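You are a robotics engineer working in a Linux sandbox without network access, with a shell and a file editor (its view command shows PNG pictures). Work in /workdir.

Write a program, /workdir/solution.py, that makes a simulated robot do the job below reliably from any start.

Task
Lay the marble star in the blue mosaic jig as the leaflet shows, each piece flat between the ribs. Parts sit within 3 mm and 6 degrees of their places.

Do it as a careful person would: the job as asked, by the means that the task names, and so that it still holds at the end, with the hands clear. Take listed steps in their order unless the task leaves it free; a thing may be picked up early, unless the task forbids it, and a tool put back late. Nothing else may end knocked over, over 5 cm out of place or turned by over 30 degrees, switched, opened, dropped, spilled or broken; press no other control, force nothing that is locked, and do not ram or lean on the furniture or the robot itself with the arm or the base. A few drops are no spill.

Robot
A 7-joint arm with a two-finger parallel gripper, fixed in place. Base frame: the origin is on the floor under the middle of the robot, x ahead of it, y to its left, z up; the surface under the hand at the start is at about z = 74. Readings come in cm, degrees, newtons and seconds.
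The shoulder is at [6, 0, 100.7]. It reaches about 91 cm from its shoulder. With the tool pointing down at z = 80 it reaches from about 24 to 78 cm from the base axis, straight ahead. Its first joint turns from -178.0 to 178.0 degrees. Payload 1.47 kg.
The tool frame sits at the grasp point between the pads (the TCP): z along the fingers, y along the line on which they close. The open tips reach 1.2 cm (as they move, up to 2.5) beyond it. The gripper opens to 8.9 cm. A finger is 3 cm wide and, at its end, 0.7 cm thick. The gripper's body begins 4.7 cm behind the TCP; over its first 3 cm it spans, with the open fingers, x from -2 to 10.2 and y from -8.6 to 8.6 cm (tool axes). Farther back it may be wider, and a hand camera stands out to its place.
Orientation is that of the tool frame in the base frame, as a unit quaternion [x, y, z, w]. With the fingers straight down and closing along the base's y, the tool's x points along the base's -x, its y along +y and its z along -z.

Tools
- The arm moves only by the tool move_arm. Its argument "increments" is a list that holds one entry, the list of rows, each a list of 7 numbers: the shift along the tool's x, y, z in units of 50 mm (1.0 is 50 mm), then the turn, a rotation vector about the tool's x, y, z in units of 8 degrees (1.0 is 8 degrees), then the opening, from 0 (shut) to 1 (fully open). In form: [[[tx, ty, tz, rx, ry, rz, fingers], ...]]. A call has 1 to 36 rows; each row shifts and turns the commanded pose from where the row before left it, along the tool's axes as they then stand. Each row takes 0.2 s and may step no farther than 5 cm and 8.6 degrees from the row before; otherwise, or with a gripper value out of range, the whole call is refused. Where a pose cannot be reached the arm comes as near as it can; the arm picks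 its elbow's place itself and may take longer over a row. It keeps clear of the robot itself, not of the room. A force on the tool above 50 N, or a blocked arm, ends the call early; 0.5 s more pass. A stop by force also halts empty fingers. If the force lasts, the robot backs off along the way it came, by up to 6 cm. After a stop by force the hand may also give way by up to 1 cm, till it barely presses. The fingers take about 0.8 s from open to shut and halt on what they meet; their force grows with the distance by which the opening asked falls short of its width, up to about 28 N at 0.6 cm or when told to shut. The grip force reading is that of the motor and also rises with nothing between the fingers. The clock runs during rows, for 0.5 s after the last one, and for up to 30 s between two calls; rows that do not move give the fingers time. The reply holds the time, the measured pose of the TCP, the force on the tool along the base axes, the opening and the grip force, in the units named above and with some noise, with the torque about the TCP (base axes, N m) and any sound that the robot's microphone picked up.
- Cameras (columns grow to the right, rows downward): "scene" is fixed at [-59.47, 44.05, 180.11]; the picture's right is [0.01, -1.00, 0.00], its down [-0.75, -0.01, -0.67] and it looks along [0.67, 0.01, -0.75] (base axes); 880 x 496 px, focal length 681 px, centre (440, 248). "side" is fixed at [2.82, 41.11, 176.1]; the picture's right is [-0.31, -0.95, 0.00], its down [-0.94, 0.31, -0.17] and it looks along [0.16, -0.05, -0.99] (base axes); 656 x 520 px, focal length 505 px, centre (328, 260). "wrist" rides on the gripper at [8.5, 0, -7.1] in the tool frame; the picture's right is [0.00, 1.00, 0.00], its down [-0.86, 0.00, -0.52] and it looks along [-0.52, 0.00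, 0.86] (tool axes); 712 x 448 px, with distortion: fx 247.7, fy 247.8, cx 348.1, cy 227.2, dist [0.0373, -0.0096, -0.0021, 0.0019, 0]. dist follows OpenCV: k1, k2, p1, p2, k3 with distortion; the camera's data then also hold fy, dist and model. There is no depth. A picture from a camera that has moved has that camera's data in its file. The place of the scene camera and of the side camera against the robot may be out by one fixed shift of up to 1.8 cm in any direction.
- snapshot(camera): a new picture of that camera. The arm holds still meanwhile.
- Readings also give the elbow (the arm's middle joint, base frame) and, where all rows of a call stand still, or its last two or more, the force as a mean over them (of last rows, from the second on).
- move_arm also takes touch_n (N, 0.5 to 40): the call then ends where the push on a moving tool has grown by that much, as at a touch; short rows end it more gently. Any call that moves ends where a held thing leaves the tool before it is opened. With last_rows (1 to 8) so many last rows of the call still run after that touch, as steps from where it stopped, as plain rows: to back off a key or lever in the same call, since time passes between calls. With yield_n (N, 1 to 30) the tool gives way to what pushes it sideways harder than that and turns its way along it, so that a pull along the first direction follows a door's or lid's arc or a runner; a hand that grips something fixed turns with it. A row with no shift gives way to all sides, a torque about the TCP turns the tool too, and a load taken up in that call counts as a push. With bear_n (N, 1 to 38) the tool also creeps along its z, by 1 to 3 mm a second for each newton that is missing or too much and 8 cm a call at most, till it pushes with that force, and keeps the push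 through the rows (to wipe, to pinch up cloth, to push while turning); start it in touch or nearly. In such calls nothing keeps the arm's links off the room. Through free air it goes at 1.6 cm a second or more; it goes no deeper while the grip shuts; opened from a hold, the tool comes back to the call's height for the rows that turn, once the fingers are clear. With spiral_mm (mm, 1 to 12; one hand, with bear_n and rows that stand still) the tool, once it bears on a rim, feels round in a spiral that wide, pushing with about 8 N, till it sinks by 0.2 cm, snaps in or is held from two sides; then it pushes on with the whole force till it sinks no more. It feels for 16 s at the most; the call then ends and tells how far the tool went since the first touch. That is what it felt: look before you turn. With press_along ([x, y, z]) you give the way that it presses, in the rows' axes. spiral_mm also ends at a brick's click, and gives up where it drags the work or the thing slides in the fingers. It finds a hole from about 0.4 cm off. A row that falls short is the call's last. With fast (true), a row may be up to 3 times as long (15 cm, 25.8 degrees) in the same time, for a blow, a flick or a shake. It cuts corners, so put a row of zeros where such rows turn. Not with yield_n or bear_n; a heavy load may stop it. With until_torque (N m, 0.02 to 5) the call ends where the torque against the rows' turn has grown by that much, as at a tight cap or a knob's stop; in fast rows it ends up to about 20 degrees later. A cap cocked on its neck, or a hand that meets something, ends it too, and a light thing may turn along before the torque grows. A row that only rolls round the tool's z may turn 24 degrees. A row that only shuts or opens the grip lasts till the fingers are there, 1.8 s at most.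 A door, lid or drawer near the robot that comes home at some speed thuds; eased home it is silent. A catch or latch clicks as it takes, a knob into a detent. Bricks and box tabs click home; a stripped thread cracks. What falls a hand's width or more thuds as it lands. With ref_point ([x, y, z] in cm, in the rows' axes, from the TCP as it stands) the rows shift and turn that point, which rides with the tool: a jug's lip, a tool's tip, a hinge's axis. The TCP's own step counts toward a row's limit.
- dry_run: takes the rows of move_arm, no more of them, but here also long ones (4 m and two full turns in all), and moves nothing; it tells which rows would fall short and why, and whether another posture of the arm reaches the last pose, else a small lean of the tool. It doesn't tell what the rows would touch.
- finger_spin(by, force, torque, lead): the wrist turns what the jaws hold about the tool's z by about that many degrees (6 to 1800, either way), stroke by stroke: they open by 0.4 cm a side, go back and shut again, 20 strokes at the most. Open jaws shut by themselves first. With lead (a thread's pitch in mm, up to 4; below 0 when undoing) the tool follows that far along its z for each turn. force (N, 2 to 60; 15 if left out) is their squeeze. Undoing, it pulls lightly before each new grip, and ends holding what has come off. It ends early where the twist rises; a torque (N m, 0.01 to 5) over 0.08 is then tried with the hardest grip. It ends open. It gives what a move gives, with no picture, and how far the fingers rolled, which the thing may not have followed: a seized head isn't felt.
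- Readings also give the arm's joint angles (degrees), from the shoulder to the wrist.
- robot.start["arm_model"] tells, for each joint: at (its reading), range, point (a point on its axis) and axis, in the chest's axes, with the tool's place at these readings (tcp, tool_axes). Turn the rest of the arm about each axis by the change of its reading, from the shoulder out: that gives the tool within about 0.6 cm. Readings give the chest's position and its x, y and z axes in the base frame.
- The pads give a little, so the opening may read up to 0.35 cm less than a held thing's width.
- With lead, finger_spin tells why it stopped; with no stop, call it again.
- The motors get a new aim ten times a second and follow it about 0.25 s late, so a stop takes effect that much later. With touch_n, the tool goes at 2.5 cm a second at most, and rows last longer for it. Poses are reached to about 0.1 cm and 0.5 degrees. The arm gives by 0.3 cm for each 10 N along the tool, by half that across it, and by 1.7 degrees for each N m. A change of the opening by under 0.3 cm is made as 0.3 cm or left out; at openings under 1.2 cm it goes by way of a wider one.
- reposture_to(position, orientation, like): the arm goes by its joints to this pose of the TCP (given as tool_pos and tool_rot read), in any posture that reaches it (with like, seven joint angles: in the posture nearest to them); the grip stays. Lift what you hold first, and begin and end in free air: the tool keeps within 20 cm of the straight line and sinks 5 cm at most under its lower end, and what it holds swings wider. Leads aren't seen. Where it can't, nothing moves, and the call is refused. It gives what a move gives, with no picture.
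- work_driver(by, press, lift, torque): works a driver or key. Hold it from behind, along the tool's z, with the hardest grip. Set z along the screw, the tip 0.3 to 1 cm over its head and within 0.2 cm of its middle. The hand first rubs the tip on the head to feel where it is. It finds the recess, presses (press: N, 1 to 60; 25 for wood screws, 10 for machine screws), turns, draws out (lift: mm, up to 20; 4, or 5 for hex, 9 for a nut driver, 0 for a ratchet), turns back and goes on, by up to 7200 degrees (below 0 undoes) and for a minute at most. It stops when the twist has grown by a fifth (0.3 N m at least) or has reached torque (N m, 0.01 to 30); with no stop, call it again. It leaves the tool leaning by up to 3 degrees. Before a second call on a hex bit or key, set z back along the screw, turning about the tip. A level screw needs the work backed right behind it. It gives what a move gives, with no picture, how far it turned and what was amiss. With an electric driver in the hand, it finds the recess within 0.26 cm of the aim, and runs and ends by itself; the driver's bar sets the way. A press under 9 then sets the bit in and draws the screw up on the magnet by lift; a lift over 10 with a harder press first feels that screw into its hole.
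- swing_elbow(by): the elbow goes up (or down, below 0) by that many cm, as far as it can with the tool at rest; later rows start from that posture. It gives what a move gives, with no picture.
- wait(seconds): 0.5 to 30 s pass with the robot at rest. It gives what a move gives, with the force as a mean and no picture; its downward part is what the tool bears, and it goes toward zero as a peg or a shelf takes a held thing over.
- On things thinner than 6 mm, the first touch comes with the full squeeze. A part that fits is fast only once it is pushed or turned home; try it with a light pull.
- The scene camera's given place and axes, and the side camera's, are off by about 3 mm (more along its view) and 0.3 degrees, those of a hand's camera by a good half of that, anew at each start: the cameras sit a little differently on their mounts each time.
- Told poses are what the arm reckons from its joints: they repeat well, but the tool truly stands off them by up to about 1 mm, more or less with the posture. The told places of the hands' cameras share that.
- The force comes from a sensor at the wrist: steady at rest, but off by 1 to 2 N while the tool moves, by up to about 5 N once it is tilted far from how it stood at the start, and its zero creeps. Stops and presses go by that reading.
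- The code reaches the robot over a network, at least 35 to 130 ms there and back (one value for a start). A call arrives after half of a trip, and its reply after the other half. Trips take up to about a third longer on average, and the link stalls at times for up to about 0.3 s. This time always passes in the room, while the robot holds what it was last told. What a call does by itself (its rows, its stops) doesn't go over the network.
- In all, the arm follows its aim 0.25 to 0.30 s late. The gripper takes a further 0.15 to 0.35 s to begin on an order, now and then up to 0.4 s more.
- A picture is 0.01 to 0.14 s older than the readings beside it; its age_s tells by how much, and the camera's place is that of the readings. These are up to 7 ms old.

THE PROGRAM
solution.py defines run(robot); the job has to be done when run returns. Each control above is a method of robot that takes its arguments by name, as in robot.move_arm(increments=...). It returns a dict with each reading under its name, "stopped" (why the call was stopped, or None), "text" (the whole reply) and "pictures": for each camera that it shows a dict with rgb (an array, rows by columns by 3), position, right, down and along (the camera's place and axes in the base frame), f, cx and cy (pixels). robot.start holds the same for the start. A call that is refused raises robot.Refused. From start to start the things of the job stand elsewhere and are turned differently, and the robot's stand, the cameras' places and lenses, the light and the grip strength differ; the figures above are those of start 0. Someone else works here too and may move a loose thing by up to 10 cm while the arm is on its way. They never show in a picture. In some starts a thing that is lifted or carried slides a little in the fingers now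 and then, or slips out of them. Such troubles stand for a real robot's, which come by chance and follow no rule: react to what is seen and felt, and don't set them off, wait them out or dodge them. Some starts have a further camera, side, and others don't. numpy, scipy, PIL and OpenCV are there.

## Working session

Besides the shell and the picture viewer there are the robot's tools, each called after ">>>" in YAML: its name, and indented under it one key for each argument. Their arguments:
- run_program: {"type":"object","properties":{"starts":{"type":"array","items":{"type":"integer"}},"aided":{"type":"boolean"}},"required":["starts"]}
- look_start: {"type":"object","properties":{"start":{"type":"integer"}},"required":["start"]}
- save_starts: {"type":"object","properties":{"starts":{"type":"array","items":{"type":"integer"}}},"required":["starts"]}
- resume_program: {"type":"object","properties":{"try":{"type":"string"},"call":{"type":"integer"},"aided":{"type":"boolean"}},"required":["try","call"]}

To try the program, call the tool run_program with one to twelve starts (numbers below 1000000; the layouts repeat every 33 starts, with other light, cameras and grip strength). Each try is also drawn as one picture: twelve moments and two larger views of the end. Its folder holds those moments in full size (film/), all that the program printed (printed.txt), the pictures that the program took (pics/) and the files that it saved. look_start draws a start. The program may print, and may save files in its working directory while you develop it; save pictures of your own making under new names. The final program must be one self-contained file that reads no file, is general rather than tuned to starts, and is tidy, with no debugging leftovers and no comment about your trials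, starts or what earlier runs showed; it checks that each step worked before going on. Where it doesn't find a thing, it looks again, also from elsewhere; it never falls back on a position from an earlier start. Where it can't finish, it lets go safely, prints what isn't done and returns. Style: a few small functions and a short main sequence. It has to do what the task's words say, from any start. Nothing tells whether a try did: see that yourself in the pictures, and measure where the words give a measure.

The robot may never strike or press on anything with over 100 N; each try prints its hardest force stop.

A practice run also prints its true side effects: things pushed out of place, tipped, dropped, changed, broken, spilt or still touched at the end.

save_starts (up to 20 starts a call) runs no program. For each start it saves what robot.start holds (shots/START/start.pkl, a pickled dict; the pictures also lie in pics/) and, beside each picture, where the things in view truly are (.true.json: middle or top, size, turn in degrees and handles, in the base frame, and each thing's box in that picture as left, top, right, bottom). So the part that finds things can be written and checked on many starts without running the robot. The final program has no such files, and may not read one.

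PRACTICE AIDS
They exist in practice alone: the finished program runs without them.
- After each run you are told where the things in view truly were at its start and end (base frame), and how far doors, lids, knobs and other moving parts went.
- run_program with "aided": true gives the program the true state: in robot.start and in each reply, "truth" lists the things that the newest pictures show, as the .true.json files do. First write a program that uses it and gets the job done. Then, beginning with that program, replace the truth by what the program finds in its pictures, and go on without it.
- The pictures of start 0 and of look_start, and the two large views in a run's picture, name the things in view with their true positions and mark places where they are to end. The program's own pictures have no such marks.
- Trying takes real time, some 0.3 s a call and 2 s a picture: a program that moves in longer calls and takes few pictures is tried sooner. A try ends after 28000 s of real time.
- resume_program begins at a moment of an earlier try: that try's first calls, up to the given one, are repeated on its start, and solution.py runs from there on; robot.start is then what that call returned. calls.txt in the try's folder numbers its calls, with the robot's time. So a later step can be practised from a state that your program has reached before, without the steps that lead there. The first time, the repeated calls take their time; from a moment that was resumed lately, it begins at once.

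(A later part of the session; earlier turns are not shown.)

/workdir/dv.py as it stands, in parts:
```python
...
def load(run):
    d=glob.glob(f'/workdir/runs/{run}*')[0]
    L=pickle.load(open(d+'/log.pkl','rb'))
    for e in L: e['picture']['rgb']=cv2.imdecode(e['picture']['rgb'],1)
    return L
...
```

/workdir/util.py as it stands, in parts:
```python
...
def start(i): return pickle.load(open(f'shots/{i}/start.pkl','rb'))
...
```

```bash
cd /workdir && cat src/e_job.py src/z_dev.py
```

```text
# ---------------------------------------------------------------- the star

# Colour, distance and direction of a cell from the middle of the jig, and its yaw; each comes four times.
RINGS = (("green", 4.989, 22.5, 22.5), ("red", 4.989, 67.5, 67.5), ("white", 7.35, 0, 0), ("black", 9.218, 45, 0))
SEATED = TABLE + FLOOR + THICK   # top of a piece in its cell
DEEP, SHALLOW = 1.1, 0.85       # grip depths; a shallow grip keeps the fingers over the laid neighbours
HOVER = TABLE + 9.5              # TCP height for looks at a piece and for ways with an empty hand
RAISED_TOPS = TABLE + THICK + np.array([0, 0.6, 1.15, 1.8, 2.6])


class Stuck(Exception):
    """The job can't go on."""


@dataclass(eq=False)
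class Cell:
    colour: str
    local: np.ndarray
    filled: bool = False


@dataclass(eq=False)
class Hold:
    """A piece in the hand: the tool's x in the piece's frame, and the piece's pose in the tool's."""
    piece: Piece
    heading: float
    local: np.ndarray


def finger_prints(shape, heading):
    """Where the two open fingers come down, in the piece's frame."""
    across = shape.width / 2 + np.linspace(0.5, 1.5, 4)
    return [apply(frame(yaw=heading), lattice(np.linspace(-1.6, 1.6, 6), side * across, [0])) for side in (1, -1)]


class Job:
    def __init__(self, robot):
        self.arm = Arm(robot)
        self.jig = None
        self.sag = 0.0           # how much higher the arm reads than the tool truly is
        self.sheets = []
        self.loose = []          # pieces seen outside their cells
        self.blocked = []        # tool poses at which the fingers met something
        self.spare = []          # places on the table from which a piece was taken
        self.surveys = 0
        self.cells = [Cell(colour, frame(yaw=quarter) @ frame(distance * unit(way) + [0, 0, FLOOR + THICK], yaw))
                      for colour, distance, way, yaw in RINGS for quarter in (0, 90, 180, 270)]

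    def empty(self, colour):
        return [cell for cell in self.cells if cell.colour == colour and not cell.filled]

    def on_jig(self, points, margin=0.0):
        return np.abs(apply(np.linalg.inv(self.jig), points)[..., :2]).max(-1) < RIM_OUT + margin

    def height(self, tips, width):
        """The TCP height that puts the finger tips at that true height."""
        return tips + tip_length(width) + self.sag

    # ------------------------------------------------------------ getting about

    def room(self, stances, width):
        """The least distance between the hand and the leaflets on the way through the stances."""
        balls = hand_balls(width)
        points = np.array([apply(self.arm.pose_at(s), balls[:, :3]) for s in self.arm.path(stances, 2.0)])
        return min([np.min(sheet_distance(sheet, points.reshape(-1, 3)).reshape(len(points), -1) - balls[:, 3])
                    for sheet in self.sheets], default=99)

    def drawn_back(self, stance):
        """The stance moved so far in front of the leaflets that the hand can turn freely."""
        stance = np.array(stance, float)
        for sheet in self.sheets:
            away = unit(yaw_of(sheet))
            if sheet_distance(sheet, stance[None, :3])[0] < 25:
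                stance[:3] -= away * max(0, (stance[:3] - sheet[:3, 3]) @ away + 13)
        return stance

    def travel(self, goal, width=None, **options):
        """Lifts the hand, then goes to the goal, round the leaflets where needed."""
        width = self.arm.width if width is None else width
        up = raised(self.arm.stance, max(0, min(goal[2], HOVER) - self.arm.stance[2]))
        routes = ([up, goal], [up, self.drawn_back(up), self.drawn_back(goal), goal])
        route = max(routes, key=lambda r: min(3, self.room(r, max(width, self.arm.width))))
        return self.arm.go(*route, width=width, **options)

    def look(self):
        view = self.arm.look()
        for sheet in self.sheets:
            view.hide(sheet_points(sheet))
        return view

    def look_from(self, stance):
        self.travel(stance, FULL_OPEN)
        return self.look()

    def by_jig(self, out, left, up, turn, lean=0):
        """A stance counted from the jig, as the shoulder sees it."""
        return np.r_[apply(frame(self.jig[:3, 3], self.arm.bearing(self.jig[:3, 3])), [out, left, up]), turn, lean]

    def feel(self, pose):
        """Touches with shut fingers at the pose; gives how much higher the surface is than the pose."""
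        stance = np.r_[pose[:2, 3], self.height(pose[2, 3], 0), self.nearest_turn(pose, 90), 0]
        self.travel(raised(stance, 2.5), 0, rest=2)
        self.arm.sink(raised(stance, -0.5), 1.0, rest=2)
        return self.arm.place[2] - stance[2]

    def nearest_turn(self, pose, period, heading=0.0):
        """The turn nearest to the present one that sets the tool's x along the heading, give or take periods."""
        turns = [self.arm.turn_to(pose[:3, 3], yaw_of(pose) + heading + k) for k in range(0, 360, period)]
        return min(turns, key=lambda turn: abs(turn - self.arm.stance[3]) + 999 * (abs(turn) > MAX_TURN))

    # ------------------------------------------------------------ looking round

    def find_jig(self):
        """Finds the jig roughly from afar, then exactly from close by, along with the hand camera's mount."""
        arm = self.arm
        for way in (None, 0, 45, -45, 90):
            if way is not None:
                arm.go([*(arm.shoulder + 42 * unit(way))[:2], TABLE + 34, 90, 0])
            score, self.jig = max((spot_jig(arm.look(camera), arm.shoulder[:2] + (25, 0), 65)
                                   for camera in ("scene", "wrist")), key=lambda found: found[0])
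            if score > 0.6 and self.measure_jig():
                return
        raise Stuck("the blue jig was not found")

    def measure_jig(self):
        self.arm.mount = np.zeros(6)
        sense = np.sign(self.arm.stance[3]) or 1
        score, jig = spot_jig(self.look_from(self.by_jig(0, 0, 20, 135 * sense)), self.jig[:2, 3], 20)
        if score < 0.6:
            return False
        self.jig = jig
        views = [self.look_from(self.by_jig(*(side * unit(turn * sense + 90))[:2], up, turn * sense))
                 for turn, side, up in ((135, 6, 13), (45, -6, 10), (-45, 6, 13), (-135, -6, 10))]
        self.jig, self.arm.mount, found = fit_jig(views, jig, np.r_[[0.3] * 6, 2, 2, 5], (7, 5, 3, 2, 1.5))
        print("DEV jig", self.jig[:2, 3], round(yaw_of(self.jig), 2), self.arm.mount, round(found, 2))
        return found > 0.35

    def feel_floor(self):
        poses = [self.jig @ cell.local @ frame([0, 0, -THICK]) for cell in self.empty("black")]
        above = self.feel(min(poses, key=lambda pose: flat_distance(pose[:3, 3], self.arm.shoulder)))
        self.sag = above if abs(above) < 0.3 else 0.0
        print("DEV sag", round(above, 3))

    def lookouts(self):
        """Stances to look over the table from; later rounds come closer and from other sides."""
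        if self.surveys % 3 == 0:
            return [self.by_jig(out, left, 28, 0, 20) for out, left in ((-12, -4), (3, 16), (3, -24))]
        stances = []
        for way in np.arange(0, 360, 60) + 30 * self.surveys:
            places = [self.by_jig(*(distance * unit(way))[:2], 20, turn)
                      for distance in (22, 16, 10, 0) for turn in ((90, 0, -90), (-90, 150, 90))[self.surveys % 2]]
            stances += [s for s in places if 25 < flat_distance(s, self.arm.shoulder) < reach(0) - 5
                        and self.room([s], FULL_OPEN) > 4][:1]
        return stances

    def spot(self, views, colours, centre, half, anyhow):
        """The pieces in the views that aren't laid; anyhow takes in those that lie on other things."""
        found = spot_pieces(views, colours, centre[:2], half, *((RAISED_TOPS, ANYHOW) if anyhow else ()))
        laid = [(self.jig @ cell.local)[:3, 3] for cell in self.cells if cell.filled]
        return [p for p in found if not (p.on_table and self.on_jig(p.place))
                and all(np.linalg.norm(p.place - place) > 1.2 for place in laid)
                and flat_distance(p.place, self.jig[:3, 3]) < 48 and flat_distance(p.place, self.arm.shoulder) < reach(55)]

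    def survey(self):
        """Looks over the table for the leaflets and for the pieces that are still to be laid."""
        views = [self.look_from(stance) for stance in self.lookouts()]
        if not self.sheets:
            self.sheets = spot_leaflets(views, self.jig, self.arm.bearing(self.jig[:3, 3]))
            views = [view.without(map(sheet_points, self.sheets)) for view in views]
            print("DEV sheets", [np.r_[s[:2, 3], yaw_of(s)].round(1) for s in self.sheets])
        self.loose = self.spot(views, [colour for colour in SHAPES if self.empty(colour)], self.jig[:3, 3], 46, self.surveys > 0)
        self.surveys += 1
        print("DEV survey", [(p.colour[0], *p.place.round(), round(p.score, 2)) for p in self.loose])

    # ------------------------------------------------------------ taking a piece

    def grips(self, piece, view=None):
        """The ways to take the piece from straight above, the best first: (cost, heading, stance)."""
        if flat_distance(piece.place, self.arm.shoulder) > reach(0):
            return []
        shape, ways = piece.shape, []
        view = view and view.without([apply(piece.pose, shape.body)])
        for heading in shape.grips:
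            turn = self.arm.turn_to(piece.place, yaw_of(piece.pose) + heading)
            stance = np.r_[apply(piece.pose, [0, 0, -0.6])[:2], self.height(piece.place[2] - DEEP, shape.width), turn, 0]
            tool, room = self.arm.pose_at(stance), self.room([stance], shape.width + 1.5)
            tried = any(flat_distance(b[:3, 3], stance) < 1.5 and abs(b[:3, 1] @ tool[:3, 1]) > 0.95 for b in self.blocked)
            if abs(turn) > MAX_TURN or room < 1 or tried:
                continue
            prints = [apply(piece.pose, points) for points in finger_prints(shape, heading)]
            crowd = 0.5 * max(self.on_jig(points, 0.2).mean() for points in prints) + 4 * abs(piece.pose[:3, 2] @ tool[:3, 1])
            if view:
                crowd += max(np.isin(view.labels_at(points), list(LABELS.values())).mean() for points in prints)
            swing = abs(turn - self.arm.stance[3]) + 2 * self.best_cell(piece, heading, turn)[0]
            ways.append((swing / 400 + max(0, 4 - room) / 2 + 4 * crowd, heading, stance))
        return sorted(ways, key=lambda way: way[0])

    def best_cell(self, piece, heading, turn):
        """The empty cell that the held piece gets to with the least swing: (swing, cell, turn there)."""
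        ways = []
        for cell in self.empty(piece.colour):
            pose = self.jig @ cell.local
            for k in range(0, 360, piece.shape.period):
                there = self.arm.turn_to(pose[:3, 3], yaw_of(pose) + heading + k)
                ways.append((abs(there - turn) + 3 * max(0, abs(there) - 135) + 999 * (abs(there) > MAX_TURN), cell, there))
        return min(ways, key=lambda way: way[0])

    def lean_for(self, point, extra):
        return next((lean for lean in range(20, 55, 5) if reach(lean) > flat_distance(point, self.arm.shoulder) + extra), 55)

    def viewpoint(self, piece):
        """A stance that has the piece in the middle of the hand's picture."""
        ways = self.grips(piece)
        if ways:
            return np.r_[piece.place[:2], piece.place[2] + HOVER - TABLE - THICK, ways[0][2][3:]]
        lean = self.lean_for(piece.place, 0)
        back = frame(yaw=self.arm.bearing(piece.place), pitch=-lean)[:3, 2]
        stances = [np.r_[piece.place + distance * back, 0, lean] for distance in (10, 14, 20, 28)]
        return max(stances, key=lambda stance: min(2, self.room([stance], FULL_OPEN)))

    def examine(self, piece):
        """Looks at a piece from close by; gives it as it now lies (or None) and the view."""
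        for _ in range(3):
            stance = self.viewpoint(piece)
            view = self.look_from(stance)
            found = [p for p in self.spot([view], [piece.colour], piece.place, 11, False) if p.score > 0.6]
            if not piece.on_table or not any(flat_distance(p.place, piece.place) < 2.5 for p in found):
                views = [view, self.look_from(self.other_side(stance))]
                found = [p for p in self.spot(views, [piece.colour], piece.place, 11, True) if p.score > 0.45] or found
            seen = min(found, key=lambda p: flat_distance(p.place, piece.place), default=None)
            print("DEV examine", piece.colour, piece.place, seen and (seen.place, round(yaw_of(seen.pose), 1), round(tilt_of(seen.pose)), round(seen.score, 2)))
            if seen is None or flat_distance(seen.place, piece.place) < 2.5:
                return seen, view
            piece = seen
        return None, view

    def other_side(self, stance):
        """A stance from which the camera sees the same spot from another side."""
        turns = [turn for turn in stance[3] + np.array([100, -100, 60, -60]) if abs(turn) < MAX_TURN]
        stances = [np.r_[stance[:2], stance[2] + up, turn, stance[4]] for up in (1, 8) for turn in turns]
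        return max(stances, key=lambda s: min(2.5, self.room([s], FULL_OPEN)))

    def rake(self, piece):
        """Pulls a piece toward the robot with the tips of the half open fingers."""
        arm, shape = self.arm, piece.shape
        middle = apply(piece.pose, shape.middle)
        axes = frame([*middle[:2], TABLE], arm.bearing(middle))
        outline = apply(np.linalg.inv(axes) @ piece.pose, np.vstack([shape.border, shape.corners]))
        behind = outline[np.abs(outline[:, 1]) > 0.5, 0].max()
        lean = self.lean_for(middle, behind + 2.5)
        corner = apply(axes, [behind + 0.7 + 1.2 * np.tan(np.radians(lean)), 0, 0.6 + self.sag])
        start = np.r_[corner - arm.pose_at([*corner, 0, lean])[:3, :3] @ [-1.5, 0, tip_length(2.0)], 0, lean]
        length = np.clip(flat_distance(middle, arm.shoulder) - reach(0) + 4.5, 5, 10)
        ends = [start - np.r_[length * unit(arm.bearing(middle) + way), 0, 0] for way in (0, 15, -15, 30, -30)]
        end = max(ends, key=lambda end: min(2.5, self.room([(start + end) / 2, end], 2.0)))
        print("DEV rake", start, end, self.room([start], 2.0), self.room([start, end], 2.0))
        if self.room([start, end], 2.0) > 0.3 and self.travel(raised(start, 4), 2.0) and arm.sink(start, 0):
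            arm.go(end, step=0.5, touch_n=8)
        moved = arm.stance - start
        arm.go(arm.stance + np.r_[0.4 * axes[:2, 0], 0, 0, 0], raised(arm.stance, 5))
        return Piece(piece.colour, frame([*moved[:2], 0]) @ piece.pose, piece.score)

    def take(self, piece, heading, stance):
        """Grips the piece; gives the hold, or None where that failed."""
        arm, shape = self.arm, piece.shape
        wide = shape.width + (1.4 if piece.on_table else 2.0)
        stance = raised(stance, DEEP - SHALLOW if piece.on_table and self.crowded(piece.colour) else 0)
        self.travel(raised(stance, 3.5), wide)
        if not arm.sink(stance, 0.4):
            arm.go(raised(arm.stance, 0.05))
        hold = None
        if arm.place[2] < self.height(piece.place[2] - 0.42, shape.width):
            arm.grip(shape.width - 0.8)
            print("DEV grip", arm.opening, arm.reading["gripper_force"], arm.reading["contact_force"], "depth", round(self.height(piece.place[2], shape.width) - arm.place[2], 2))
            hold = self.check_grip(piece, heading)
        if hold is None:
            print("DEV take failed")
            self.blocked.append(arm.pose)
            arm.grip(wide)
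            arm.go(raised(arm.stance, 4))
        return hold

    def check_grip(self, piece, heading):
        """Sees how the piece sits in the shut fingers; gives the hold, or None where it isn't held well."""
        tool = self.tool()
        along = (piece.place - tool[:3, 3]) @ tool[:3, 0]
        hold = Hold(piece, heading, frame([along, 0, tool[2, 3] - piece.place[2]], roll=180) @ frame(yaw=-heading))
        if not self.holds(hold):
            return None
        if piece.on_table:
            pose, sides = fit_piece([self.look()], piece.shape, tool @ hold.local, HELD, heading)
            print("DEV check", (np.linalg.inv(tool) @ pose)[:3, 3], round(along, 2), sides)
            hold.local = np.linalg.inv(tool) @ pose
            if agreement(sides, 0.9) < 0.4:
                return None
        return hold

    # ------------------------------------------------------------ laying it

    def crowded(self, colour):
        """Whether the cells of this colour have laid neighbours; the first ring has none."""
        return colour != RINGS[0][0] or any(cell.filled for cell in self.cells[4:])

    def tool(self):
        return frame([0, 0, -self.sag]) @ self.arm.pose

    def holds(self, hold):
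        return abs(self.arm.opening - hold.piece.shape.width) < 0.4

    def sight(self, hold):
        """From one picture: the held piece's pose (None where it isn't clear) and the jig's."""
        view, shape, guess = self.look(), hold.piece.shape, self.tool() @ hold.local
        fits = [fit_piece([view], shape, guess, SLID, hold.heading, start=[0, 0, -slid, 0, 0, 0]) for slid in (0, 0.25, 0.5)]
        pose, sides = max(fits, key=lambda fit: agreement(fit[1], 0.9) - 0.2 * abs(fit[0][2, 3] - guess[2, 3]))
        bodies = [apply(pose, shape.body)] + [apply(self.jig @ cell.local, SHAPES[cell.colour].body)
                                              for cell in self.cells if cell.filled]
        jig, _, found = fit_jig([view.without(bodies)], self.jig, np.r_[[1e-3] * 6, 0.05, 0.05, 0.2], (3, 2))
        print("DEV sight", (np.linalg.inv(self.arm.pose) @ pose)[:3, 3] - (np.linalg.inv(self.arm.pose) @ guess)[:3, 3], "tilt", round(tilt_of(pose), 1), sides, "jig", self.arm.pose[:3, :3].T @ (apply(jig @ np.linalg.inv(self.jig), pose[:3, 3]) - pose[:3, 3]), round(yaw_of(jig) - yaw_of(self.jig), 2), round(found, 2))
        clear = agreement(sides, 0.9) > 0.4 and tilt_of(pose) < 4 and pose[2, 3] < guess[2, 3] + 0.15
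        return (pose if clear else None), jig

    def carry(self, hold, place, turn):
        """Brings the held piece over a place, low but clear of all others; tells whether it is still held."""
        z = self.sag + hold.local[2, 3] + SEATED + THICK + (0.9 if hold.piece.on_table else 2.5)
        self.arm.go(np.r_[self.arm.stance[:2], z, self.arm.stance[3:]], step=1.5)
        return self.holds(hold) and self.travel(np.r_[place[:2], z, turn, 0], step=3.0) and self.holds(hold)

    def lower(self, hold, cell):
        """Lines the held piece up with the cell and lowers it; tells whether it got down."""
        arm, shape = self.arm, hold.piece.shape
        for _ in range(3):
            pose, jig = self.sight(hold)
            if pose is None:
                return False
            goal, over = jig @ cell.local, arm.stance
            swing = frame(yaw=wrap(yaw_of(goal) - yaw_of(pose), shape.period))
            place = goal[:3, 3] + apply(swing, arm.place - pose[:3, 3])
            if self.crowded(cell.colour):
                place[2] = max(place[2], self.height(SEATED, shape.width))
            stance = np.r_[place + [0, 0, 0.07], over[3], 0]
            stance[3] += wrap(yaw_of(swing @ arm.pose) - yaw_of(arm.pose_at(stance)))
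            arm.go(np.r_[stance[:2], over[2], stance[3:]])
            arm.sink(stance, 0.4)
            print("DEV lower", arm.place - stance[:3], arm.reading["stopped"])
            if not self.holds(hold):
                return False
            if arm.place[2] < stance[2] + 0.15:
                return True
            arm.go(over, step=1.0)
        return False

    def let_go(self, hold):
        self.arm.go(width=hold.piece.shape.width + 0.6, rest=3)
        self.arm.go(raised(self.arm.stance, 2.5), step=1.5)

    def square_up(self, cell):
        """Shuts the fingers round a piece that sits on a rib, just over its neighbours, from each side in turn."""
        pose, shape = self.jig @ cell.local, SHAPES[cell.colour]
        for normal in shape.normals[:3 if shape is TRIANGLE else 2]:
            low, high = (shape.corners @ normal).min(), (shape.corners @ normal).max()
            side = pose @ frame(normal * (low + high) / 2, np.degrees(np.arctan2(normal[1], normal[0])) + 90)
            stance = np.r_[side[:2, 3], self.height(SEATED + 0.05, high - low), self.nearest_turn(side, 180), 0]
            self.travel(raised(stance, 2.5), high - low + 1.6)
            if self.arm.sink(stance, 0.4):
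                self.arm.grip(high - low + 0.05)
                self.arm.grip(high - low + 1.0)

    def settle(self, cell):
        """Feels whether the piece lies flat in the cell, and helps it off a rib."""
        for tries in range(3):
            above = self.feel(self.jig @ cell.local @ frame(SHAPES[cell.colour].middle))
            print("DEV feel", cell.colour, round(above, 3))
            if abs(above) < 0.11 or above < 0 or tries == 2:
                return abs(above) < 0.11
            self.square_up(cell)

    def put_back(self, hold):
        """Sets a badly held piece down where a piece was taken from."""
        place = min(self.spare, key=lambda spot: flat_distance(spot, self.arm.place))
        if self.carry(hold, place, place[3]):
            self.arm.sink(np.r_[place[:2], self.height(TABLE + 0.4, hold.piece.shape.width), place[3:]], 2.0)
            self.let_go(hold)

    def cell_under(self, piece):
        """The empty cell that the piece lies in or all but in, if any."""
        for cell in self.empty(piece.colour):
            off = np.linalg.inv(self.jig @ cell.local) @ piece.pose
            if np.linalg.norm(off[:3, 3]) < 0.7 and abs(wrap(yaw_of(off), piece.shape.period)) < 10:
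                return cell
        return None

    def bring(self, hold):
        """Brings the held piece to a cell, or else back to the table; tells whether it is laid."""
        _, cell, turn = self.best_cell(hold.piece, hold.heading, self.arm.stance[3])
        if hold.piece.on_table and self.carry(hold, (self.jig @ cell.local)[:3, 3], turn) and self.lower(hold, cell):
            self.let_go(hold)
            cell.filled = self.settle(cell)
        elif self.holds(hold):
            self.put_back(hold)
        return cell.filled

    def lay(self, piece):
        """One try at laying a piece; where it ends outside a cell, it is noted there."""
        piece, view = self.examine(piece)
        if piece is None:
            return
        self.loose = [p for p in self.loose if flat_distance(p.place, piece.place) > 3]
        cell, ways = self.cell_under(piece), self.grips(piece, view)
        if cell and self.settle(cell):
            cell.filled = True
        elif not ways:
            self.loose.append(self.rake(piece))
        elif not (hold := self.take(piece, *ways[0][1:])):
            self.loose.append(piece)
        else:
            if piece.on_table:
                self.spare.append(self.arm.stance)
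            if not self.bring(hold):
                print("DEV stray", self.arm.place)
                place = [*self.arm.place[:2], RAISED_TOPS[1]]
                self.loose.append(Piece(piece.colour, frame(place, yaw_of(self.tool() @ hold.local)), 1.0))

    def lay_all(self, colour):
        for _ in range(24):
            if not self.empty(colour):
                return
            pieces = [p for p in self.loose if p.colour == colour]
            if pieces:
                piece = max(pieces, key=lambda p: min(p.score, 0.6) + 0.05 * (not p.on_table) - flat_distance(p.place, self.jig[:3, 3]) / 1000)
                self.loose.remove(piece)
                self.arm.lift_elbow()
                self.lay(piece)
            elif self.surveys < 6:
                self.survey()
        print("DEV gave up", colour)


def run(robot):
    job = Job(robot)
    job.find_jig()
    job.survey()
    job.feel_floor()
    for colour in SHAPES:
        job.lay_all(colour)
    job.look_from(job.by_jig(0, 0, 14, 90))
    job.look_from(job.by_jig(-5, 0, 22, 0))

import pickle as _pickle, time as _time, sys as _sys
np.set_printoptions(precision=2,suppress=True,linewidth=200,legacy='1.25') if int(np.__version__[0])>1 else np.set_printoptions(precision=2,suppress=True,linewidth=200)
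class _Spy:
    def __init__(s, robot):
        s.r=robot; s.start=robot.start; s.Refused=robot.Refused; s.log=[]; s.last=robot.start; s.n=0
    def __getattr__(s, name):
        f=getattr(s.r,name)
        def call(**kw):
            r=f(**kw); s.n+=1
            fr=_sys._getframe(1); names=[]
            while fr and fr.f_code.co_name!='run':
                if fr.f_code.co_name not in('go','look','look_from','<listcomp>','<genexpr>','lay','lay_all'): names.append(fr.f_code.co_name)
                fr=fr.f_back
            tag='/'.join(names[::-1])
            if name=='snapshot':
                p=dict(r['pictures'][kw['camera']]); p['rgb']=cv2.imencode('.png',np.asarray(p['rgb']))[1]
                s.log.append(dict(n=s.n,tag=tag,camera=kw['camera'],picture=p,truth=r.get('truth'),reading={k:v for k,v in s.last.items() if k not in('pictures','truth','text','arm_model')}))
                if hasattr(s,'job'): s.log[-1]['job']=dict(jig=s.job.jig,mount=s.job.arm.mount,sag=s.job.sag,sheets=s.job.sheets,filled=[c.filled for c in s.job.cells])
            elif 'tool_pos' in r:
                s.last=r
                s.calls.write(f"{s.n} {tag} {r['clock']} {r['tool_pos']} w{r['gripper_width']} g{r['gripper_force']} F{r['contact_force']} {np.round(r['joint angles']).astype(int)} {r['stopped'] or ''} {[l for l in r['text'].splitlines() if 'sound' in l or 'hear' in l or 'short' in l] or ''}\n"); s.calls.flush()
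            return r
        return call
_run=run
_init=Job.__init__
def _init2(self,robot): _init(self,robot); robot.job=self
Job.__init__=_init2
def run(robot):
    global SPY
    SPY=_Spy(robot); SPY.calls=open('moves.txt','w'); t=_time.time()
    import builtins
    out=open('out.txt','w')
    globals()['print']=lambda *a,**k: (builtins.print(f'[{SPY.n}]',*a,**k,file=out),out.flush())
    try: _run(SPY)
    finally:
        _pickle.dump(SPY.log,open('log.pkl','wb')); SPY.calls.close(); print('real s',round(_time.time()-t),'cpu',round(_time.process_time()))
```

```bash
cd /workdir && ls runs runs/008* && cat rep.py tt.py dv.py t_x.py t_p2.py t_h.py; D=$(ls -d runs/008_start23*); sed -n '/^17[0-9] /p' $D/moves.txt | cut -c1-330; grep -n -A3 rake $D/out.txt | head -20
```

```text
runs:
003_start0
004_start0
005_start0
006_start0
007_start0
008_start0
008_start23
008_start31

runs/008_start0:
calls.txt
film
film.png
log.pkl
moves.txt
out.txt
pics
printed.txt
solution.py

runs/008_start23:
calls.txt
film
film.png
log.pkl
moves.txt
out.txt
pics
printed.txt
solution.py

runs/008_start31:
calls.txt
film
film.png
log.pkl
moves.txt
out.txt
pics
printed.txt
solution.py
import re,sys,glob,numpy as np
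for pat in sys.argv[1:]:
  for d in sorted(glob.glob(f'runs/{pat}*'),key=lambda d:(d[:8],len(d),d)):
    try: T=open(d+'/out.txt').read().splitlines()
    except OSError: continue
    print('==',d[5:]); last=None; rep=0
    for l in T:
        l=l.replace('DEV ',''); k=l.split()[1] if len(l.split())>1 else ''; nums=[float(x) for x in re.findall(r'-?\d+\.?\d*(?:e-?\d+)?',l.split(']',1)[-1])]; show=True
        if k=='grip': show=nums[1]<20 or nums[-1]<0.7
        elif k=='check': show=abs(nums[0]-nums[3])>.2 or min(nums[4:])<.5
        elif k=='sight': show=abs(nums[0])>.06 or abs(nums[2])>.13 or nums[3]>1.5 or min(nums[4:-5])<.5 or max(map(abs,nums[-5:-3]))>.12
        elif k=='lower': show='None' not in l or max(map(abs,nums[:2]))>.09; l=l[:50]
        elif k=='feel': show=abs(nums[0])>.06
        elif k=='examine': show='None' in l or nums[-1]<.66 or np.hypot(nums[0]-nums[3],nums[1]-nums[4])>.6 or nums[5]>76
        elif k=='survey': l=l[:14]+' '.join(f"{a}{float(b):.0f},{float(c):.0f}:{e}" for a,b,c,_,e in re.findall(r"'(\w)', (\S+), (\S+), (\S+), (\S+)\)",l) if .35<float(e)<.65)+f" n>.65: {sum(float(e)>=.65 for e in re.findall(r', ([0-9.]+)[)]',l))}"
        elif k=='sheets' or k=='sag' and abs(nums[0])<.1: show=False
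        elif k=='jig': show=nums[-1]<.6
        if show:
            l=re.sub(r'\s+',' ',l.replace('array',''))[:150]
            print(' ',l); rep+=1
            if rep>int(__import__('os').environ.get('N',30)): print('  ...'); break
    M=open(d+'/moves.txt').read().splitlines()
    for l in [l for l in M if ('stopped' in l and not re.match(r'\d+ \S*(feel/sink)',l)) or 'short' in l or 'sound' in l][:8]: print('  M',re.sub(r'\[ *-?\d+( +-?\d+){6}\]','',l)[:170])
from t_det2 import *
def view(e):
    j=e['job']; v=View(e['picture'],j['mount']); hide_hand(v,tool(e['reading']),e['reading']['gripper_width'])
    for s in j['sheets']: v.hide(sheet_points(s))
    return v
def nearest(e,col=None):
    T=tool(e['reading']); return min((t for t in e['truth'] if col is None or t['name'].startswith(col)),key=lambda t:np.linalg.norm(np.array(t['centre'])-T[:3,3]))
def crop(e,v,sh,P,S=4,half=(60,85),m=None,P2=None):
    c=v.project(P[:3,3]-[0,0,.5]).astype(int); o=np.maximum(c-half,0); im=img(e,(*o,*(o+2*np.array(half))),S)
    for Q,cols in ((P,((0,255,255),(255,255,0))),(P2,((255,0,255),(255,0,255)))):
      if Q is None: continue
      for dz,col in zip((0,THICK),cols):
        for a,s in zip(sh.corners,sh.sides):
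            for u in (v.project(apply(Q,a+np.linspace(0,1,10)[:,None]*s-[0,0,dz]))-o+.5)*S: cv2.circle(im,(int(u[0]),int(u[1])),1,col,-1)
    if m is not None:
        for r in m:
            u=(r[3:5]-o+.5)*S; cv2.circle(im,(int(u[0]),int(u[1])),3,(0,0,255) if r[7]>0 else (255,0,255),-1)
    return im
def crops(run,ns,S=3,cols=4,feet=True,**k):
    E={e['n']:e for e in load(run)}; ims=[]
    for n in ns:
        e=E[n]; v=view(e); t=nearest(e); P=tpose(t); print(n,t['name'],(np.linalg.inv(tool(e['reading']))@P)[:3,3],t['tilt'])
        ims.append(crop(e,v,tshape(t),P,S,m=match_piece(v,tshape(t),P,3,feet),**k))
    cv2.imwrite('v/a.png',grid(ims,cols))
import pickle,cv2,numpy as np,glob,importlib,sys,os
from grid import grid
np.set_printoptions(precision=2,suppress=True,linewidth=200)
def load(run):
    d=glob.glob(f'/workdir/runs/{run}*')[0]
    L=pickle.load(open(d+'/log.pkl','rb'))
    for e in L: e['picture']['rgb']=cv2.imdecode(e['picture']['rgb'],1)
    return L
def img(e,box=None,S=1):
    im=e['picture']['rgb'][:,:,::-1]
    if box: im=im[box[1]:box[3],box[0]:box[2]]
    im=cv2.resize(im,None,fx=S,fy=S,interpolation=cv2.INTER_CUBIC) if S!=1 else im.copy()
    cv2.putText(im,f"{e['n']} {e['tag'] or ''}",(3,14),0,0.45,(0,255,255),1)
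    return im
def show(run,ns,cols=3,box=None,S=1,out='v/a.png'):
    L={e['n']:e for e in load(run)}
    cv2.imwrite(out,grid([img(L[n],box,S) for n in ns],cols))
# detection on examine pictures / surveys
from tt import *
import itertools
mode=sys.argv[1]; TP=[];FP=[];MISS=[];ERR=[]; t0=time.time(); cnt=0
def onjig(e,p): return np.abs(apply(np.linalg.inv(e['job']['jig']),p)[:2]).max()<RIM_OUT+2
def judge(run,e,F,T,c,rad):
    for t in T:
        if flat_distance(t['centre'],c)<rad and not onjig(e,t['centre']) and t['centre'][2]<75:
            f=[p for p in F if t['name'].startswith(p.colour) and flat_distance(p.place,t['centre'])<.5 and abs(wrap(yaw_of(p.pose)-t['yaw'],p.shape.period))<8]
            TP.append((round(f[0].score,2) if f else 0,run,e['n'],t['name'][:3]))
            if f: ERR.append([*(tool(e['reading'])[:3,:3].T@(f[0].place-tpose(t)[:3,3]))[:2],wrap(yaw_of(f[0].pose)-t['yaw'],f[0].shape.period)])
    for p in F:
        if not onjig(e,p.place) and not any(t['name'].startswith(p.colour) and flat_distance(p.place,t['centre'])<.5 for t in T): FP.append((round(p.score,2),run,e['n'],p.colour[:3],tuple(p.place[:2].round().astype(int).tolist())))
for run in sys.argv[2:]:
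    L=load(run)
    if mode=='x':
        for e in L:
            if 'examine' in e['tag']:
                c=tool(e['reading'])[:3,3]; F=spot_pieces([view(e)],list(SHAPES),c,11); judge(run,e,F,e['truth'],c,4); cnt+=1
    else:
        for k,g in itertools.groupby(L,lambda e:e['tag']):
            g=list(g)
            if 'survey' in k:
                V=[view(e) for e in g]; J=g[0]['job']['jig']; S=g[0]['job']['sheets'] or spot_leaflets(V,J,np.degrees(np.arctan2(J[1,3],J[0,3]-6))); V=[v.without(map(sheet_points,S)) for v in V]
                T={tuple(t['centre']):t for e in g for t in e['truth']}.values()
                judge(run,g[0],spot_pieces(V,list(SHAPES),J[:2,3],46),T,J[:2,3],60); cnt+=1
P=lambda L:' '.join(f"{a[0]:.2f}:{'/'.join(map(str,a[1:]))}" for a in L)
print(len(TP),'true',np.percentile([a[0] for a in TP],[5,25,50]),P(sorted(TP)[:10])); print(len(FP),'false',P(sorted(FP)[::-1][:10])); print('err',np.mean(ERR,0),np.std(ERR,0),np.abs(ERR).max(0),'s each',(time.time()-t0)/cnt)
from tt import *
L=load(sys.argv[1]); E={e['n']:e for e in L}; ims=[]
for n in map(int,sys.argv[2:]):
  e=E[n]; v=view(e); t=nearest(e); P=tpose(t); col=t['name'].split()[0]; sh=SHAPES[col]
  q,s=fit_piece([v],sh,P); print(n,'true',P[:2,3],t['yaw'],t['centre'][2],t['tilt'],s,likeness(v,col,q,.1),face_share(v,col,q))
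  for _,p,w in outline_guesses(v,P[:2,3],11,[sh],75.8):
    if flat_distance(p[:,3],P[:,3])<2: q,s=fit_piece([v],sh,p); print('   ',round(w,2),p[:2,3],yaw_of(p),likeness(v,col,p,.45),q[:2,3],round(yaw_of(q),1),s)
  ims.append(crop(e,v,sh,P,3,half=(60,60),m=match_piece(v,sh,P,3,True)))
cv2.imwrite('v/a.png',grid(ims,min(4,len(ims))))
from tt import *
import re
R=[]
for run in sys.argv[1:]:
  d=glob.glob(f'runs/{run}*')[0]; L=load(run)
  for e in L:
    if 'sight' in e['tag']:
        t=nearest(e); T=tool(e['reading']); P=tpose(t); sh=tshape(t); v=view(e); col=t['name'].split()[0]
        h=min(sh.grips,key=lambda g:abs(wrap(t['yaw']+g-yaw_of(T)))); loc=(np.linalg.inv(T)@P)[:3,3]
        G=T@frame([loc[0],0,loc[2]],roll=180)@frame(yaw=-h)
        p,s=fit_piece([v],sh,G,HELD,h); p2,s2=fit_piece([v],sh,G,np.array([1,.06,1,.1,.2,.4]),h)
        f=lambda p:(np.linalg.inv(T)@p)[:3,3]-loc
        print(e['n'],col[0],f(p),round(wrap(yaw_of(p)-yaw_of(G)),1),s,'|',f(p2),s2); R.append([*f(p),*f(p2)])
print(np.mean(R,0),np.std(R,0))
170 lift_elbow 318.4 [62.43, 14.11, 79.06] w0.0 g19.8 F[-0.8, 0.7, 0.2] [ 175  -36 -158  100  -17   47  -42]  
171 examine/travel 322.5 [75.33, 34.26, 84.46] w8.87 g0.0 F[-0.7, 0.3, -0.2] [ 175  -64 -129   70  -65   41   31]  
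173 examine/travel 326.5 [75.38, 34.28, 85.44] w8.87 g0.1 F[-0.9, 0.6, -0.3] [ 172  -68 -119   69  -74   47  -68]  
175 rake/travel 330.9 [81.39, 37.02, 82.48] w1.97 g0.1 F[-0.5, 0.6, -0.1] [ 175  -97  -86   54 -119   49    2]  ['out of reach, approached as far as the arm can: row 14 (row 14: joint 1 at its end (1 is at the shoulder); short by 0.7 cm and 6.0 degrees)']
176 rake/sink 331.8 [81.4, 37.09, 82.55] w1.97 g0.0 F[-1.0, 0.2, 0.1] [ 176  -97  -86   54 -119   49    2]  ['out of reach, approached as far as the arm can: row 1 (row 1: joint 1 at its end (1 is at the shoulder); short by 3.3 cm and 8.0 degrees)']
177 rake 332.6 [81.4, 37.09, 82.43] w1.97 g0.1 F[-1.0, 0.8, 0.1] [ 175  -97  -86   54 -120   49    3]  ['out of reach, approached as far as the arm can: row 1 (row 1: joint 1 at its end (1 is at the shoulder); short by 4.8 cm and 8.0 degrees)']
178 rake 334.0 [74.98, 33.83, 82.46] w1.97 g0.0 F[-0.9, 0.4, 0.3] [ 155  -99  -90   86 -133   51   47]  
179 lift_elbow 335.7 [75.0, 33.84, 82.46] w1.97 g0.0 F[-1.2, 1.0, 0.1] [ 175  -60 -142   79 -105   14   74]  
24:[71] DEV rake [ 82.96 -21.63  77.53   0.    25.  ] [ 73.33 -18.93  77.53   0.    25.  ] 1.6578736196932282 1.6578736196932282
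25-[80] DEV examine green [ 72.99 -18.8   75.8 ] (array([ 73.65, -18.68,  76.02]), 75.7, 8, 0.85)
26-[83] DEV grip 3.39 27.2 [0.0, 0.2, 0.2] depth 1.08
27-[88] DEV stray [72.39 -7.01 79.93]
--
56:[174] DEV rake [83.94 38.31 77.39  0.   50.  ] [74.97 33.9  77.39  0.   50.  ] 1.3398916081437822 1.3398916081437822
57-[183] DEV examine red [70.91 31.9  75.88] (array([79.84, 36.34, 75.86]), 164.5, 1, 0.9)
58-[185] DEV examine red [79.84 36.34 75.86] (array([79.94, 36.35, 75.8 ]), 163.2, 0, 0.62)
59:[185] DEV rake [83.93 38.31 77.39  0.   50.  ] [74.95 33.9  77.39  0.   50.  ] 1.3472509208863093 1.3472509208863093
60-[194] DEV examine red [70.96 31.94 75.8 ] (array([79.71, 36.31, 76.03]), 164.6, 2, 0.8)
61-[198] DEV examine red [79.71 36.31 76.03] (array([79.82, 36.32, 75.96]), 164.3, 2, 0.77)
62:[198] DEV rake [83.86 38.31 77.39  0.   50.  ] [74.88 33.9  77.39  0.   50.  ] 1.3766343163902897 1.3766343163902897
63-[207] DEV examine red [70.85 31.91 75.96] (array([79.78, 36.34, 75.9 ]), 164.3, 1, 0.77)
64-[209] DEV examine red [79.78 36.34 75.9 ] (array([79.88, 36.46, 75.8 ]), 163.5, 0, 0.63)
65:[209] DEV rake [83.88 38.43 77.39  0.   50.  ] [74.91 34.01 77.39  0.   50.  ] 1.4710775844824067 1.4710775844824067
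66-[218] DEV examine red [70.91 32.03 75.8 ] (array([79.83, 36.35, 75.9 ]), 164.5, 1, 0.87)
67-[220] DEV examine red [79.83 36.35 75.9 ] (array([79.96, 36.33, 75.8 ]), 163.1, 0, 0.62)
68:[220] DEV rake [83.95 38.28 77.39  0.   50.  ] [74.98 33.88 77.39  0.   50.  ] 1.3160134403357593 1.3160134403357593
69-[229] DEV examine red [70.99 31.92 75.8 ] (array([79.77, 36.35, 75.92]), 164.4, 1, 0.81)
70-[231] DEV examine red [79.77 36.35 75.92] (array([79.97, 36.37, 75.8 ]), 163.2, 0, 0.64)
```

```bash
cd /workdir && for D in runs/008_start23 runs/008_start31 runs/008_start0; do echo $D; python - <<EOF
import re
L=open('$D/moves.txt').read().splitlines()
for i,l in enumerate(L):
    m=re.search(r'\[ *(-?\d+( +-?\d+){6})\]',l)
    if (i<12 or i%25==0) or 'lift_elbow' in l and i<200: print(l.split()[0],l.split()[1],re.search(r'\[.*?\]',l).group(0),m.group(1))
EOF
done | head -120; python - <<EOF
import pickle,numpy as np
s=pickle.load(open('shots/0/start.pkl','rb')); print(s['arm_model'])
EOF
```

```text
runs/008_start23
3 find_jig/measure_jig/travel [60.24, 9.44, 94.01] 32   18  -26  100    9   64 -141
5 find_jig/measure_jig/travel [57.19, 4.59, 87.03] 30   16  -26  115    9   51 -142
7 find_jig/measure_jig/travel [65.53, 6.1, 84.05] 36  39 -38  93  27  58 -62
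9 find_jig/measure_jig/travel [64.1, 14.47, 87.05] 54  43 -53  91  37  66  24
11 find_jig/measure_jig/travel [55.75, 12.99, 84.03] 77  45 -73 114  50  62 102
13 survey/travel [49.43, 3.6, 102.01] 135   32 -137  136   31   52  -23
15 survey/travel [60.77, 25.86, 101.97] 148  -22 -114  101  -28   52   18
17 survey/travel [67.58, -13.59, 101.97] 122  -23 -126   95  -25   52   15
19 feel_floor/feel/travel [54.06, 2.99, 79.68] 133  -28 -128  124  -33   42   27
20 feel_floor/feel/sink [54.08, 3.02, 77.26] 136  -31 -131  124  -37   40   30
21 lift_elbow [54.08, 3.05, 77.26] 152  -24 -148  125  -22   35   19
22 examine/travel [43.66, 3.36, 83.57] 136    7 -130  146    8   39    8
37 lift_elbow [62.46, 4.9, 79.07] 170  -33 -163  104  -13   45   81
40 take/travel [72.38, -6.97, 80.64] 151  -56 -142   69  -34   66   70
53 lift_elbow [65.12, 11.49, 79.08] 175  -39 -161   94  -16   50   -2
69 lift_elbow [58.62, 14.13, 79.06] 168  -32 -150  110  -22   44   97
70 examine/travel [76.81, -19.63, 85.24] 138  -55 -138   73  -45   47   22
76 lift_elbow [76.02, -19.62, 82.58] 159  -45 -173   86  -10   25    6
89 lift_elbow [72.37, -7.01, 79.85] 159  -53 -156   70  -22   62   64
100 bring/put_back/let_go [72.45, -6.94, 77.5] 152  -58 -144   70  -34   62   70
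102 lift_elbow [72.39, -6.94, 80.01] 163  -51 -162   71  -16   60   61
120 lift_elbow [55.96, 7.62, 79.07] 162  -24 -153  120  -17   40   -2
132 bring/let_go [65.11, 7.69, 79.1] 154  -45 -138   95  -36   54   29
136 lift_elbow [65.2, 7.62, 79.06] 169  -39 -158   96  -17   49   40
152 lift_elbow [55.92, 11.42, 79.08] 165  -26 -151  118  -19   40   49
164 bring/lower [62.46, 14.18, 80.97] 154  -44 -131   98  -39   57   -6
170 lift_elbow [62.43, 14.11, 79.06] 175  -36 -158  100  -17   47  -42
179 lift_elbow [75.0, 33.84, 82.46] 175  -60 -142   79 -105   14   74
190 lift_elbow [75.06, 33.94, 82.39] 174  -61 -140   79 -108   15   75
197 examine/travel [75.21, 34.08, 85.73] 170  -69 -116   70  -77   49  -66
203 lift_elbow [74.88, 34.03, 82.39] 175  -60 -142   79 -107   14   77
214 lift_elbow [74.9, 34.19, 82.5] 175  -60 -142   79 -105   14   74
225 lift_elbow [75.09, 33.81, 82.46] 173  -61 -140   79 -106   15   74
232 rake/travel [81.34, 37.18, 82.29] 175  -97  -88   54 -118   48   32
236 lift_elbow [75.04, 33.97, 82.49] 173  -61 -139   79 -108   16   76
247 lift_elbow [75.09, 33.92, 82.42] 173  -62 -138   79 -108   16   74
258 lift_elbow [75.07, 33.95, 82.45] 173  -61 -139   79 -108   16   76
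266 rake/sink [81.48, 37.01, 82.31] 176  -96  -88   54 -118   48   32
301 rake/sink [81.46, 36.99, 82.35] 175  -96  -88   54 -118   48   32
336 rake/sink [81.56, 36.95, 82.27] 175  -98  -86   54 -120   49   31
370 rake [81.44, 37.05, 82.03] 175  -97  -88   54 -119   48   32
404 rake [75.03, 33.87, 82.34] 156  -96  -93   86 -132   49   50
436 rake/sink [68.63, 37.82, 77.51] 170 -87 -98  72 -96  67  34
467 bring/let_go [53.03, 9.54, 79.15] 128  -43 -112  122  -52   53  -43
498 bring/lower/sink [67.06, 2.93, 78.93] 153  -47 -141   90  -34   55  -67
529 bring/lower [67.03, 16.12, 80.72] 163  -51 -135   83  -38   62  -55
runs/008_start31
3 find_jig/measure_jig/travel [33.23, 53.82, 93.95] 56   28   10   85   -5   68 -132
5 find_jig/measure_jig/travel [34.3, 47.29, 86.94] 51   22    9  106   -4   53 -132
7 find_jig/measure_jig/travel [38.1, 54.94, 83.97] 65  40  -7  82   5  59 -48
9 find_jig/measure_jig/travel [30.46, 58.67, 87.02] 82  39 -21  80  15  63  37
11 find_jig/measure_jig/travel [26.75, 51.09, 84.02] 104  30 -41 106  25  52 118
13 survey/travel [30.82, 40.43, 102.01] 103 -20 -41 130 -19  47  14
15 survey/travel [19.67, 62.77, 102.1] 109  21 -38  92  17  52 -10
17 survey/travel [55.31, 44.93, 102.0] 77  30 -46  84  27  56 -15
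19 feel_floor/feel/travel [32.47, 43.86, 79.65] 99  29 -42 117  28  44  -5
20 feel_floor/feel/sink [32.53, 43.8, 77.24] 97  32 -39 117  31  41  -7
21 lift_elbow [32.51, 43.81, 77.24] 68  25 -10 119   7  36   9
22 examine/travel [39.96, 38.4, 83.44] 60  18 -12 117   5  45  -7
40 take/sink [49.5, 50.69, 77.23] 50  52  -1  71   0  57 -34
71 take/grip [9.36, 51.83, 77.16] 84  26   2 117  -1  37  56
103 bring/carry [22.53, 66.97, 80.92] 74 56  3 59 -3 65 50
129 bring/settle/square_up/grip [37.17, 54.9, 79.07] 56 43  6 85 -5 52 18
156 settle/feel/travel [37.16, 54.94, 81.58] 34   47   36   83  -30   60 -125
187 take/travel [32.06, 28.77, 80.85] 31   1  17 145  -1  33 -12
220 bring/lower [37.72, 58.13, 80.94] 56  48   8  73  -6  59 -70
250 rake/sink [29.17, 76.39, 77.45] 73 67  0 53 -1 35  1
281 bring/put_back/let_go [26.11, 65.04, 77.47] 93  61 -36  64  34  65  29
313 take/grip [26.07, 64.93, 77.41] 82  56 -15  66  14  60  39
346 bring/let_go [23.36, 53.1, 81.45] 82  28 -11 106   7  46 113
378 bring/carry [42.89, 28.13, 80.78] 53  14 -16 129   6  38  75
411 take/sink [17.13, 58.59, 77.22] 76 38  3 96 -3 46 35
runs/008_start0
3 find_jig/measure_jig/travel [33.48, 47.47, 94.0] 52   17    9  101   -3   63 -133
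5 find_jig/measure_jig/travel [33.98, 40.0, 87.04] 48   10    7  121   -2   48 -134
7 find_jig/measure_jig/travel [38.2, 47.43, 83.99] 60  28  -5 101   3  51 -47
9 find_jig/measure_jig/travel [30.84, 51.54, 86.98] 80  26 -18 100   9  55  39
11 find_jig/measure_jig/travel [26.62, 44.25, 83.97] 97  16 -33 122  12  45 126
13 survey/travel [29.97, 33.47, 101.95] 96 -35 -36 140 -28  52  22
15 survey/travel [20.06, 56.52, 102.01] 116   8 -42 108   7  46  -5
17 survey/travel [54.8, 36.44, 101.92] 88  19 -59 101  23  50 -15
19 feel_floor/feel/travel [32.45, 36.66, 79.68] 102  20 -48 131  24  38  -8
20 feel_floor/feel/sink [32.49, 36.69, 77.24] 100  24 -45 131  29  35 -12
21 lift_elbow [32.46, 36.72, 77.25] 92  21 -36 132  22  34  -7
22 examine/travel [25.88, 32.48, 83.48] 99  -5 -41 146  -6  38  17
37 lift_elbow [34.29, 50.52, 79.05] 80  36 -22 101  18  47 -18
40 take/travel [40.27, 33.08, 80.73] 79  19 -35 126  17  40   3
71 take/sink [11.22, 40.4, 77.28] 81  10   2 142   0  28 -86
102 take [16.48, 58.78, 77.97] 84  38  -4  97   4  46 -77
135 bring/let_go [36.95, 47.85, 79.07] 74  33 -19 103  14  46   2
166 bring/let_go [37.53, 51.2, 81.64] 78  37 -24  94  18  52  92
197 bring/settle/feel/travel [26.96, 40.33, 81.53] 72  11  -9 131   3  38 -74
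230 take/grip [26.9, 59.58, 77.19] 75  45  -6  85   5  50 -37
262 bring/carry [54.56, 30.64, 80.71] 42  31 -10 103   7  47 -97
{'at': [45.76, 2.57, 1.39, 94.89, -0.01, 82.47, -132.87], 'range': [[-175.0, 175.0], [-116.0, 118.0], [-175.0, 175.0], [-3.0, 181.0], [-175.0, 175.0], [-95.0, 178.0], [-175.0, 175.0]], 'point': [[6.0, 0.0, 0.0], [6.0, 0.0, 0.0], [6.92, 0.94, 29.27], [10.48, 4.78, 29.04], [34.27, 30.42, 32.28], [34.27, 30.42, 32.28], [39.44, 36.0, 22.58]], 'axis': [[0.0, 0.0, 1.0], [-0.7164, 0.6977, 0.0], [0.0312, 0.0321, 0.999], [-0.7331, 0.6802, 0.0011], [0.6743, 0.727, -0.1298], [-0.7331, 0.6801, 0.0009], [0.0002, 0.0016, -1.0]], 'slides': [False, False, False, False, False, False, False], 'tcp': [39.44, 36.03, 7.61], 'tool_axes': [[-1.0, -0.0003, -0.0002], [-0.0003, 1.0, 0.0016], [0.0002, 0.0016, -1.0]]}
```

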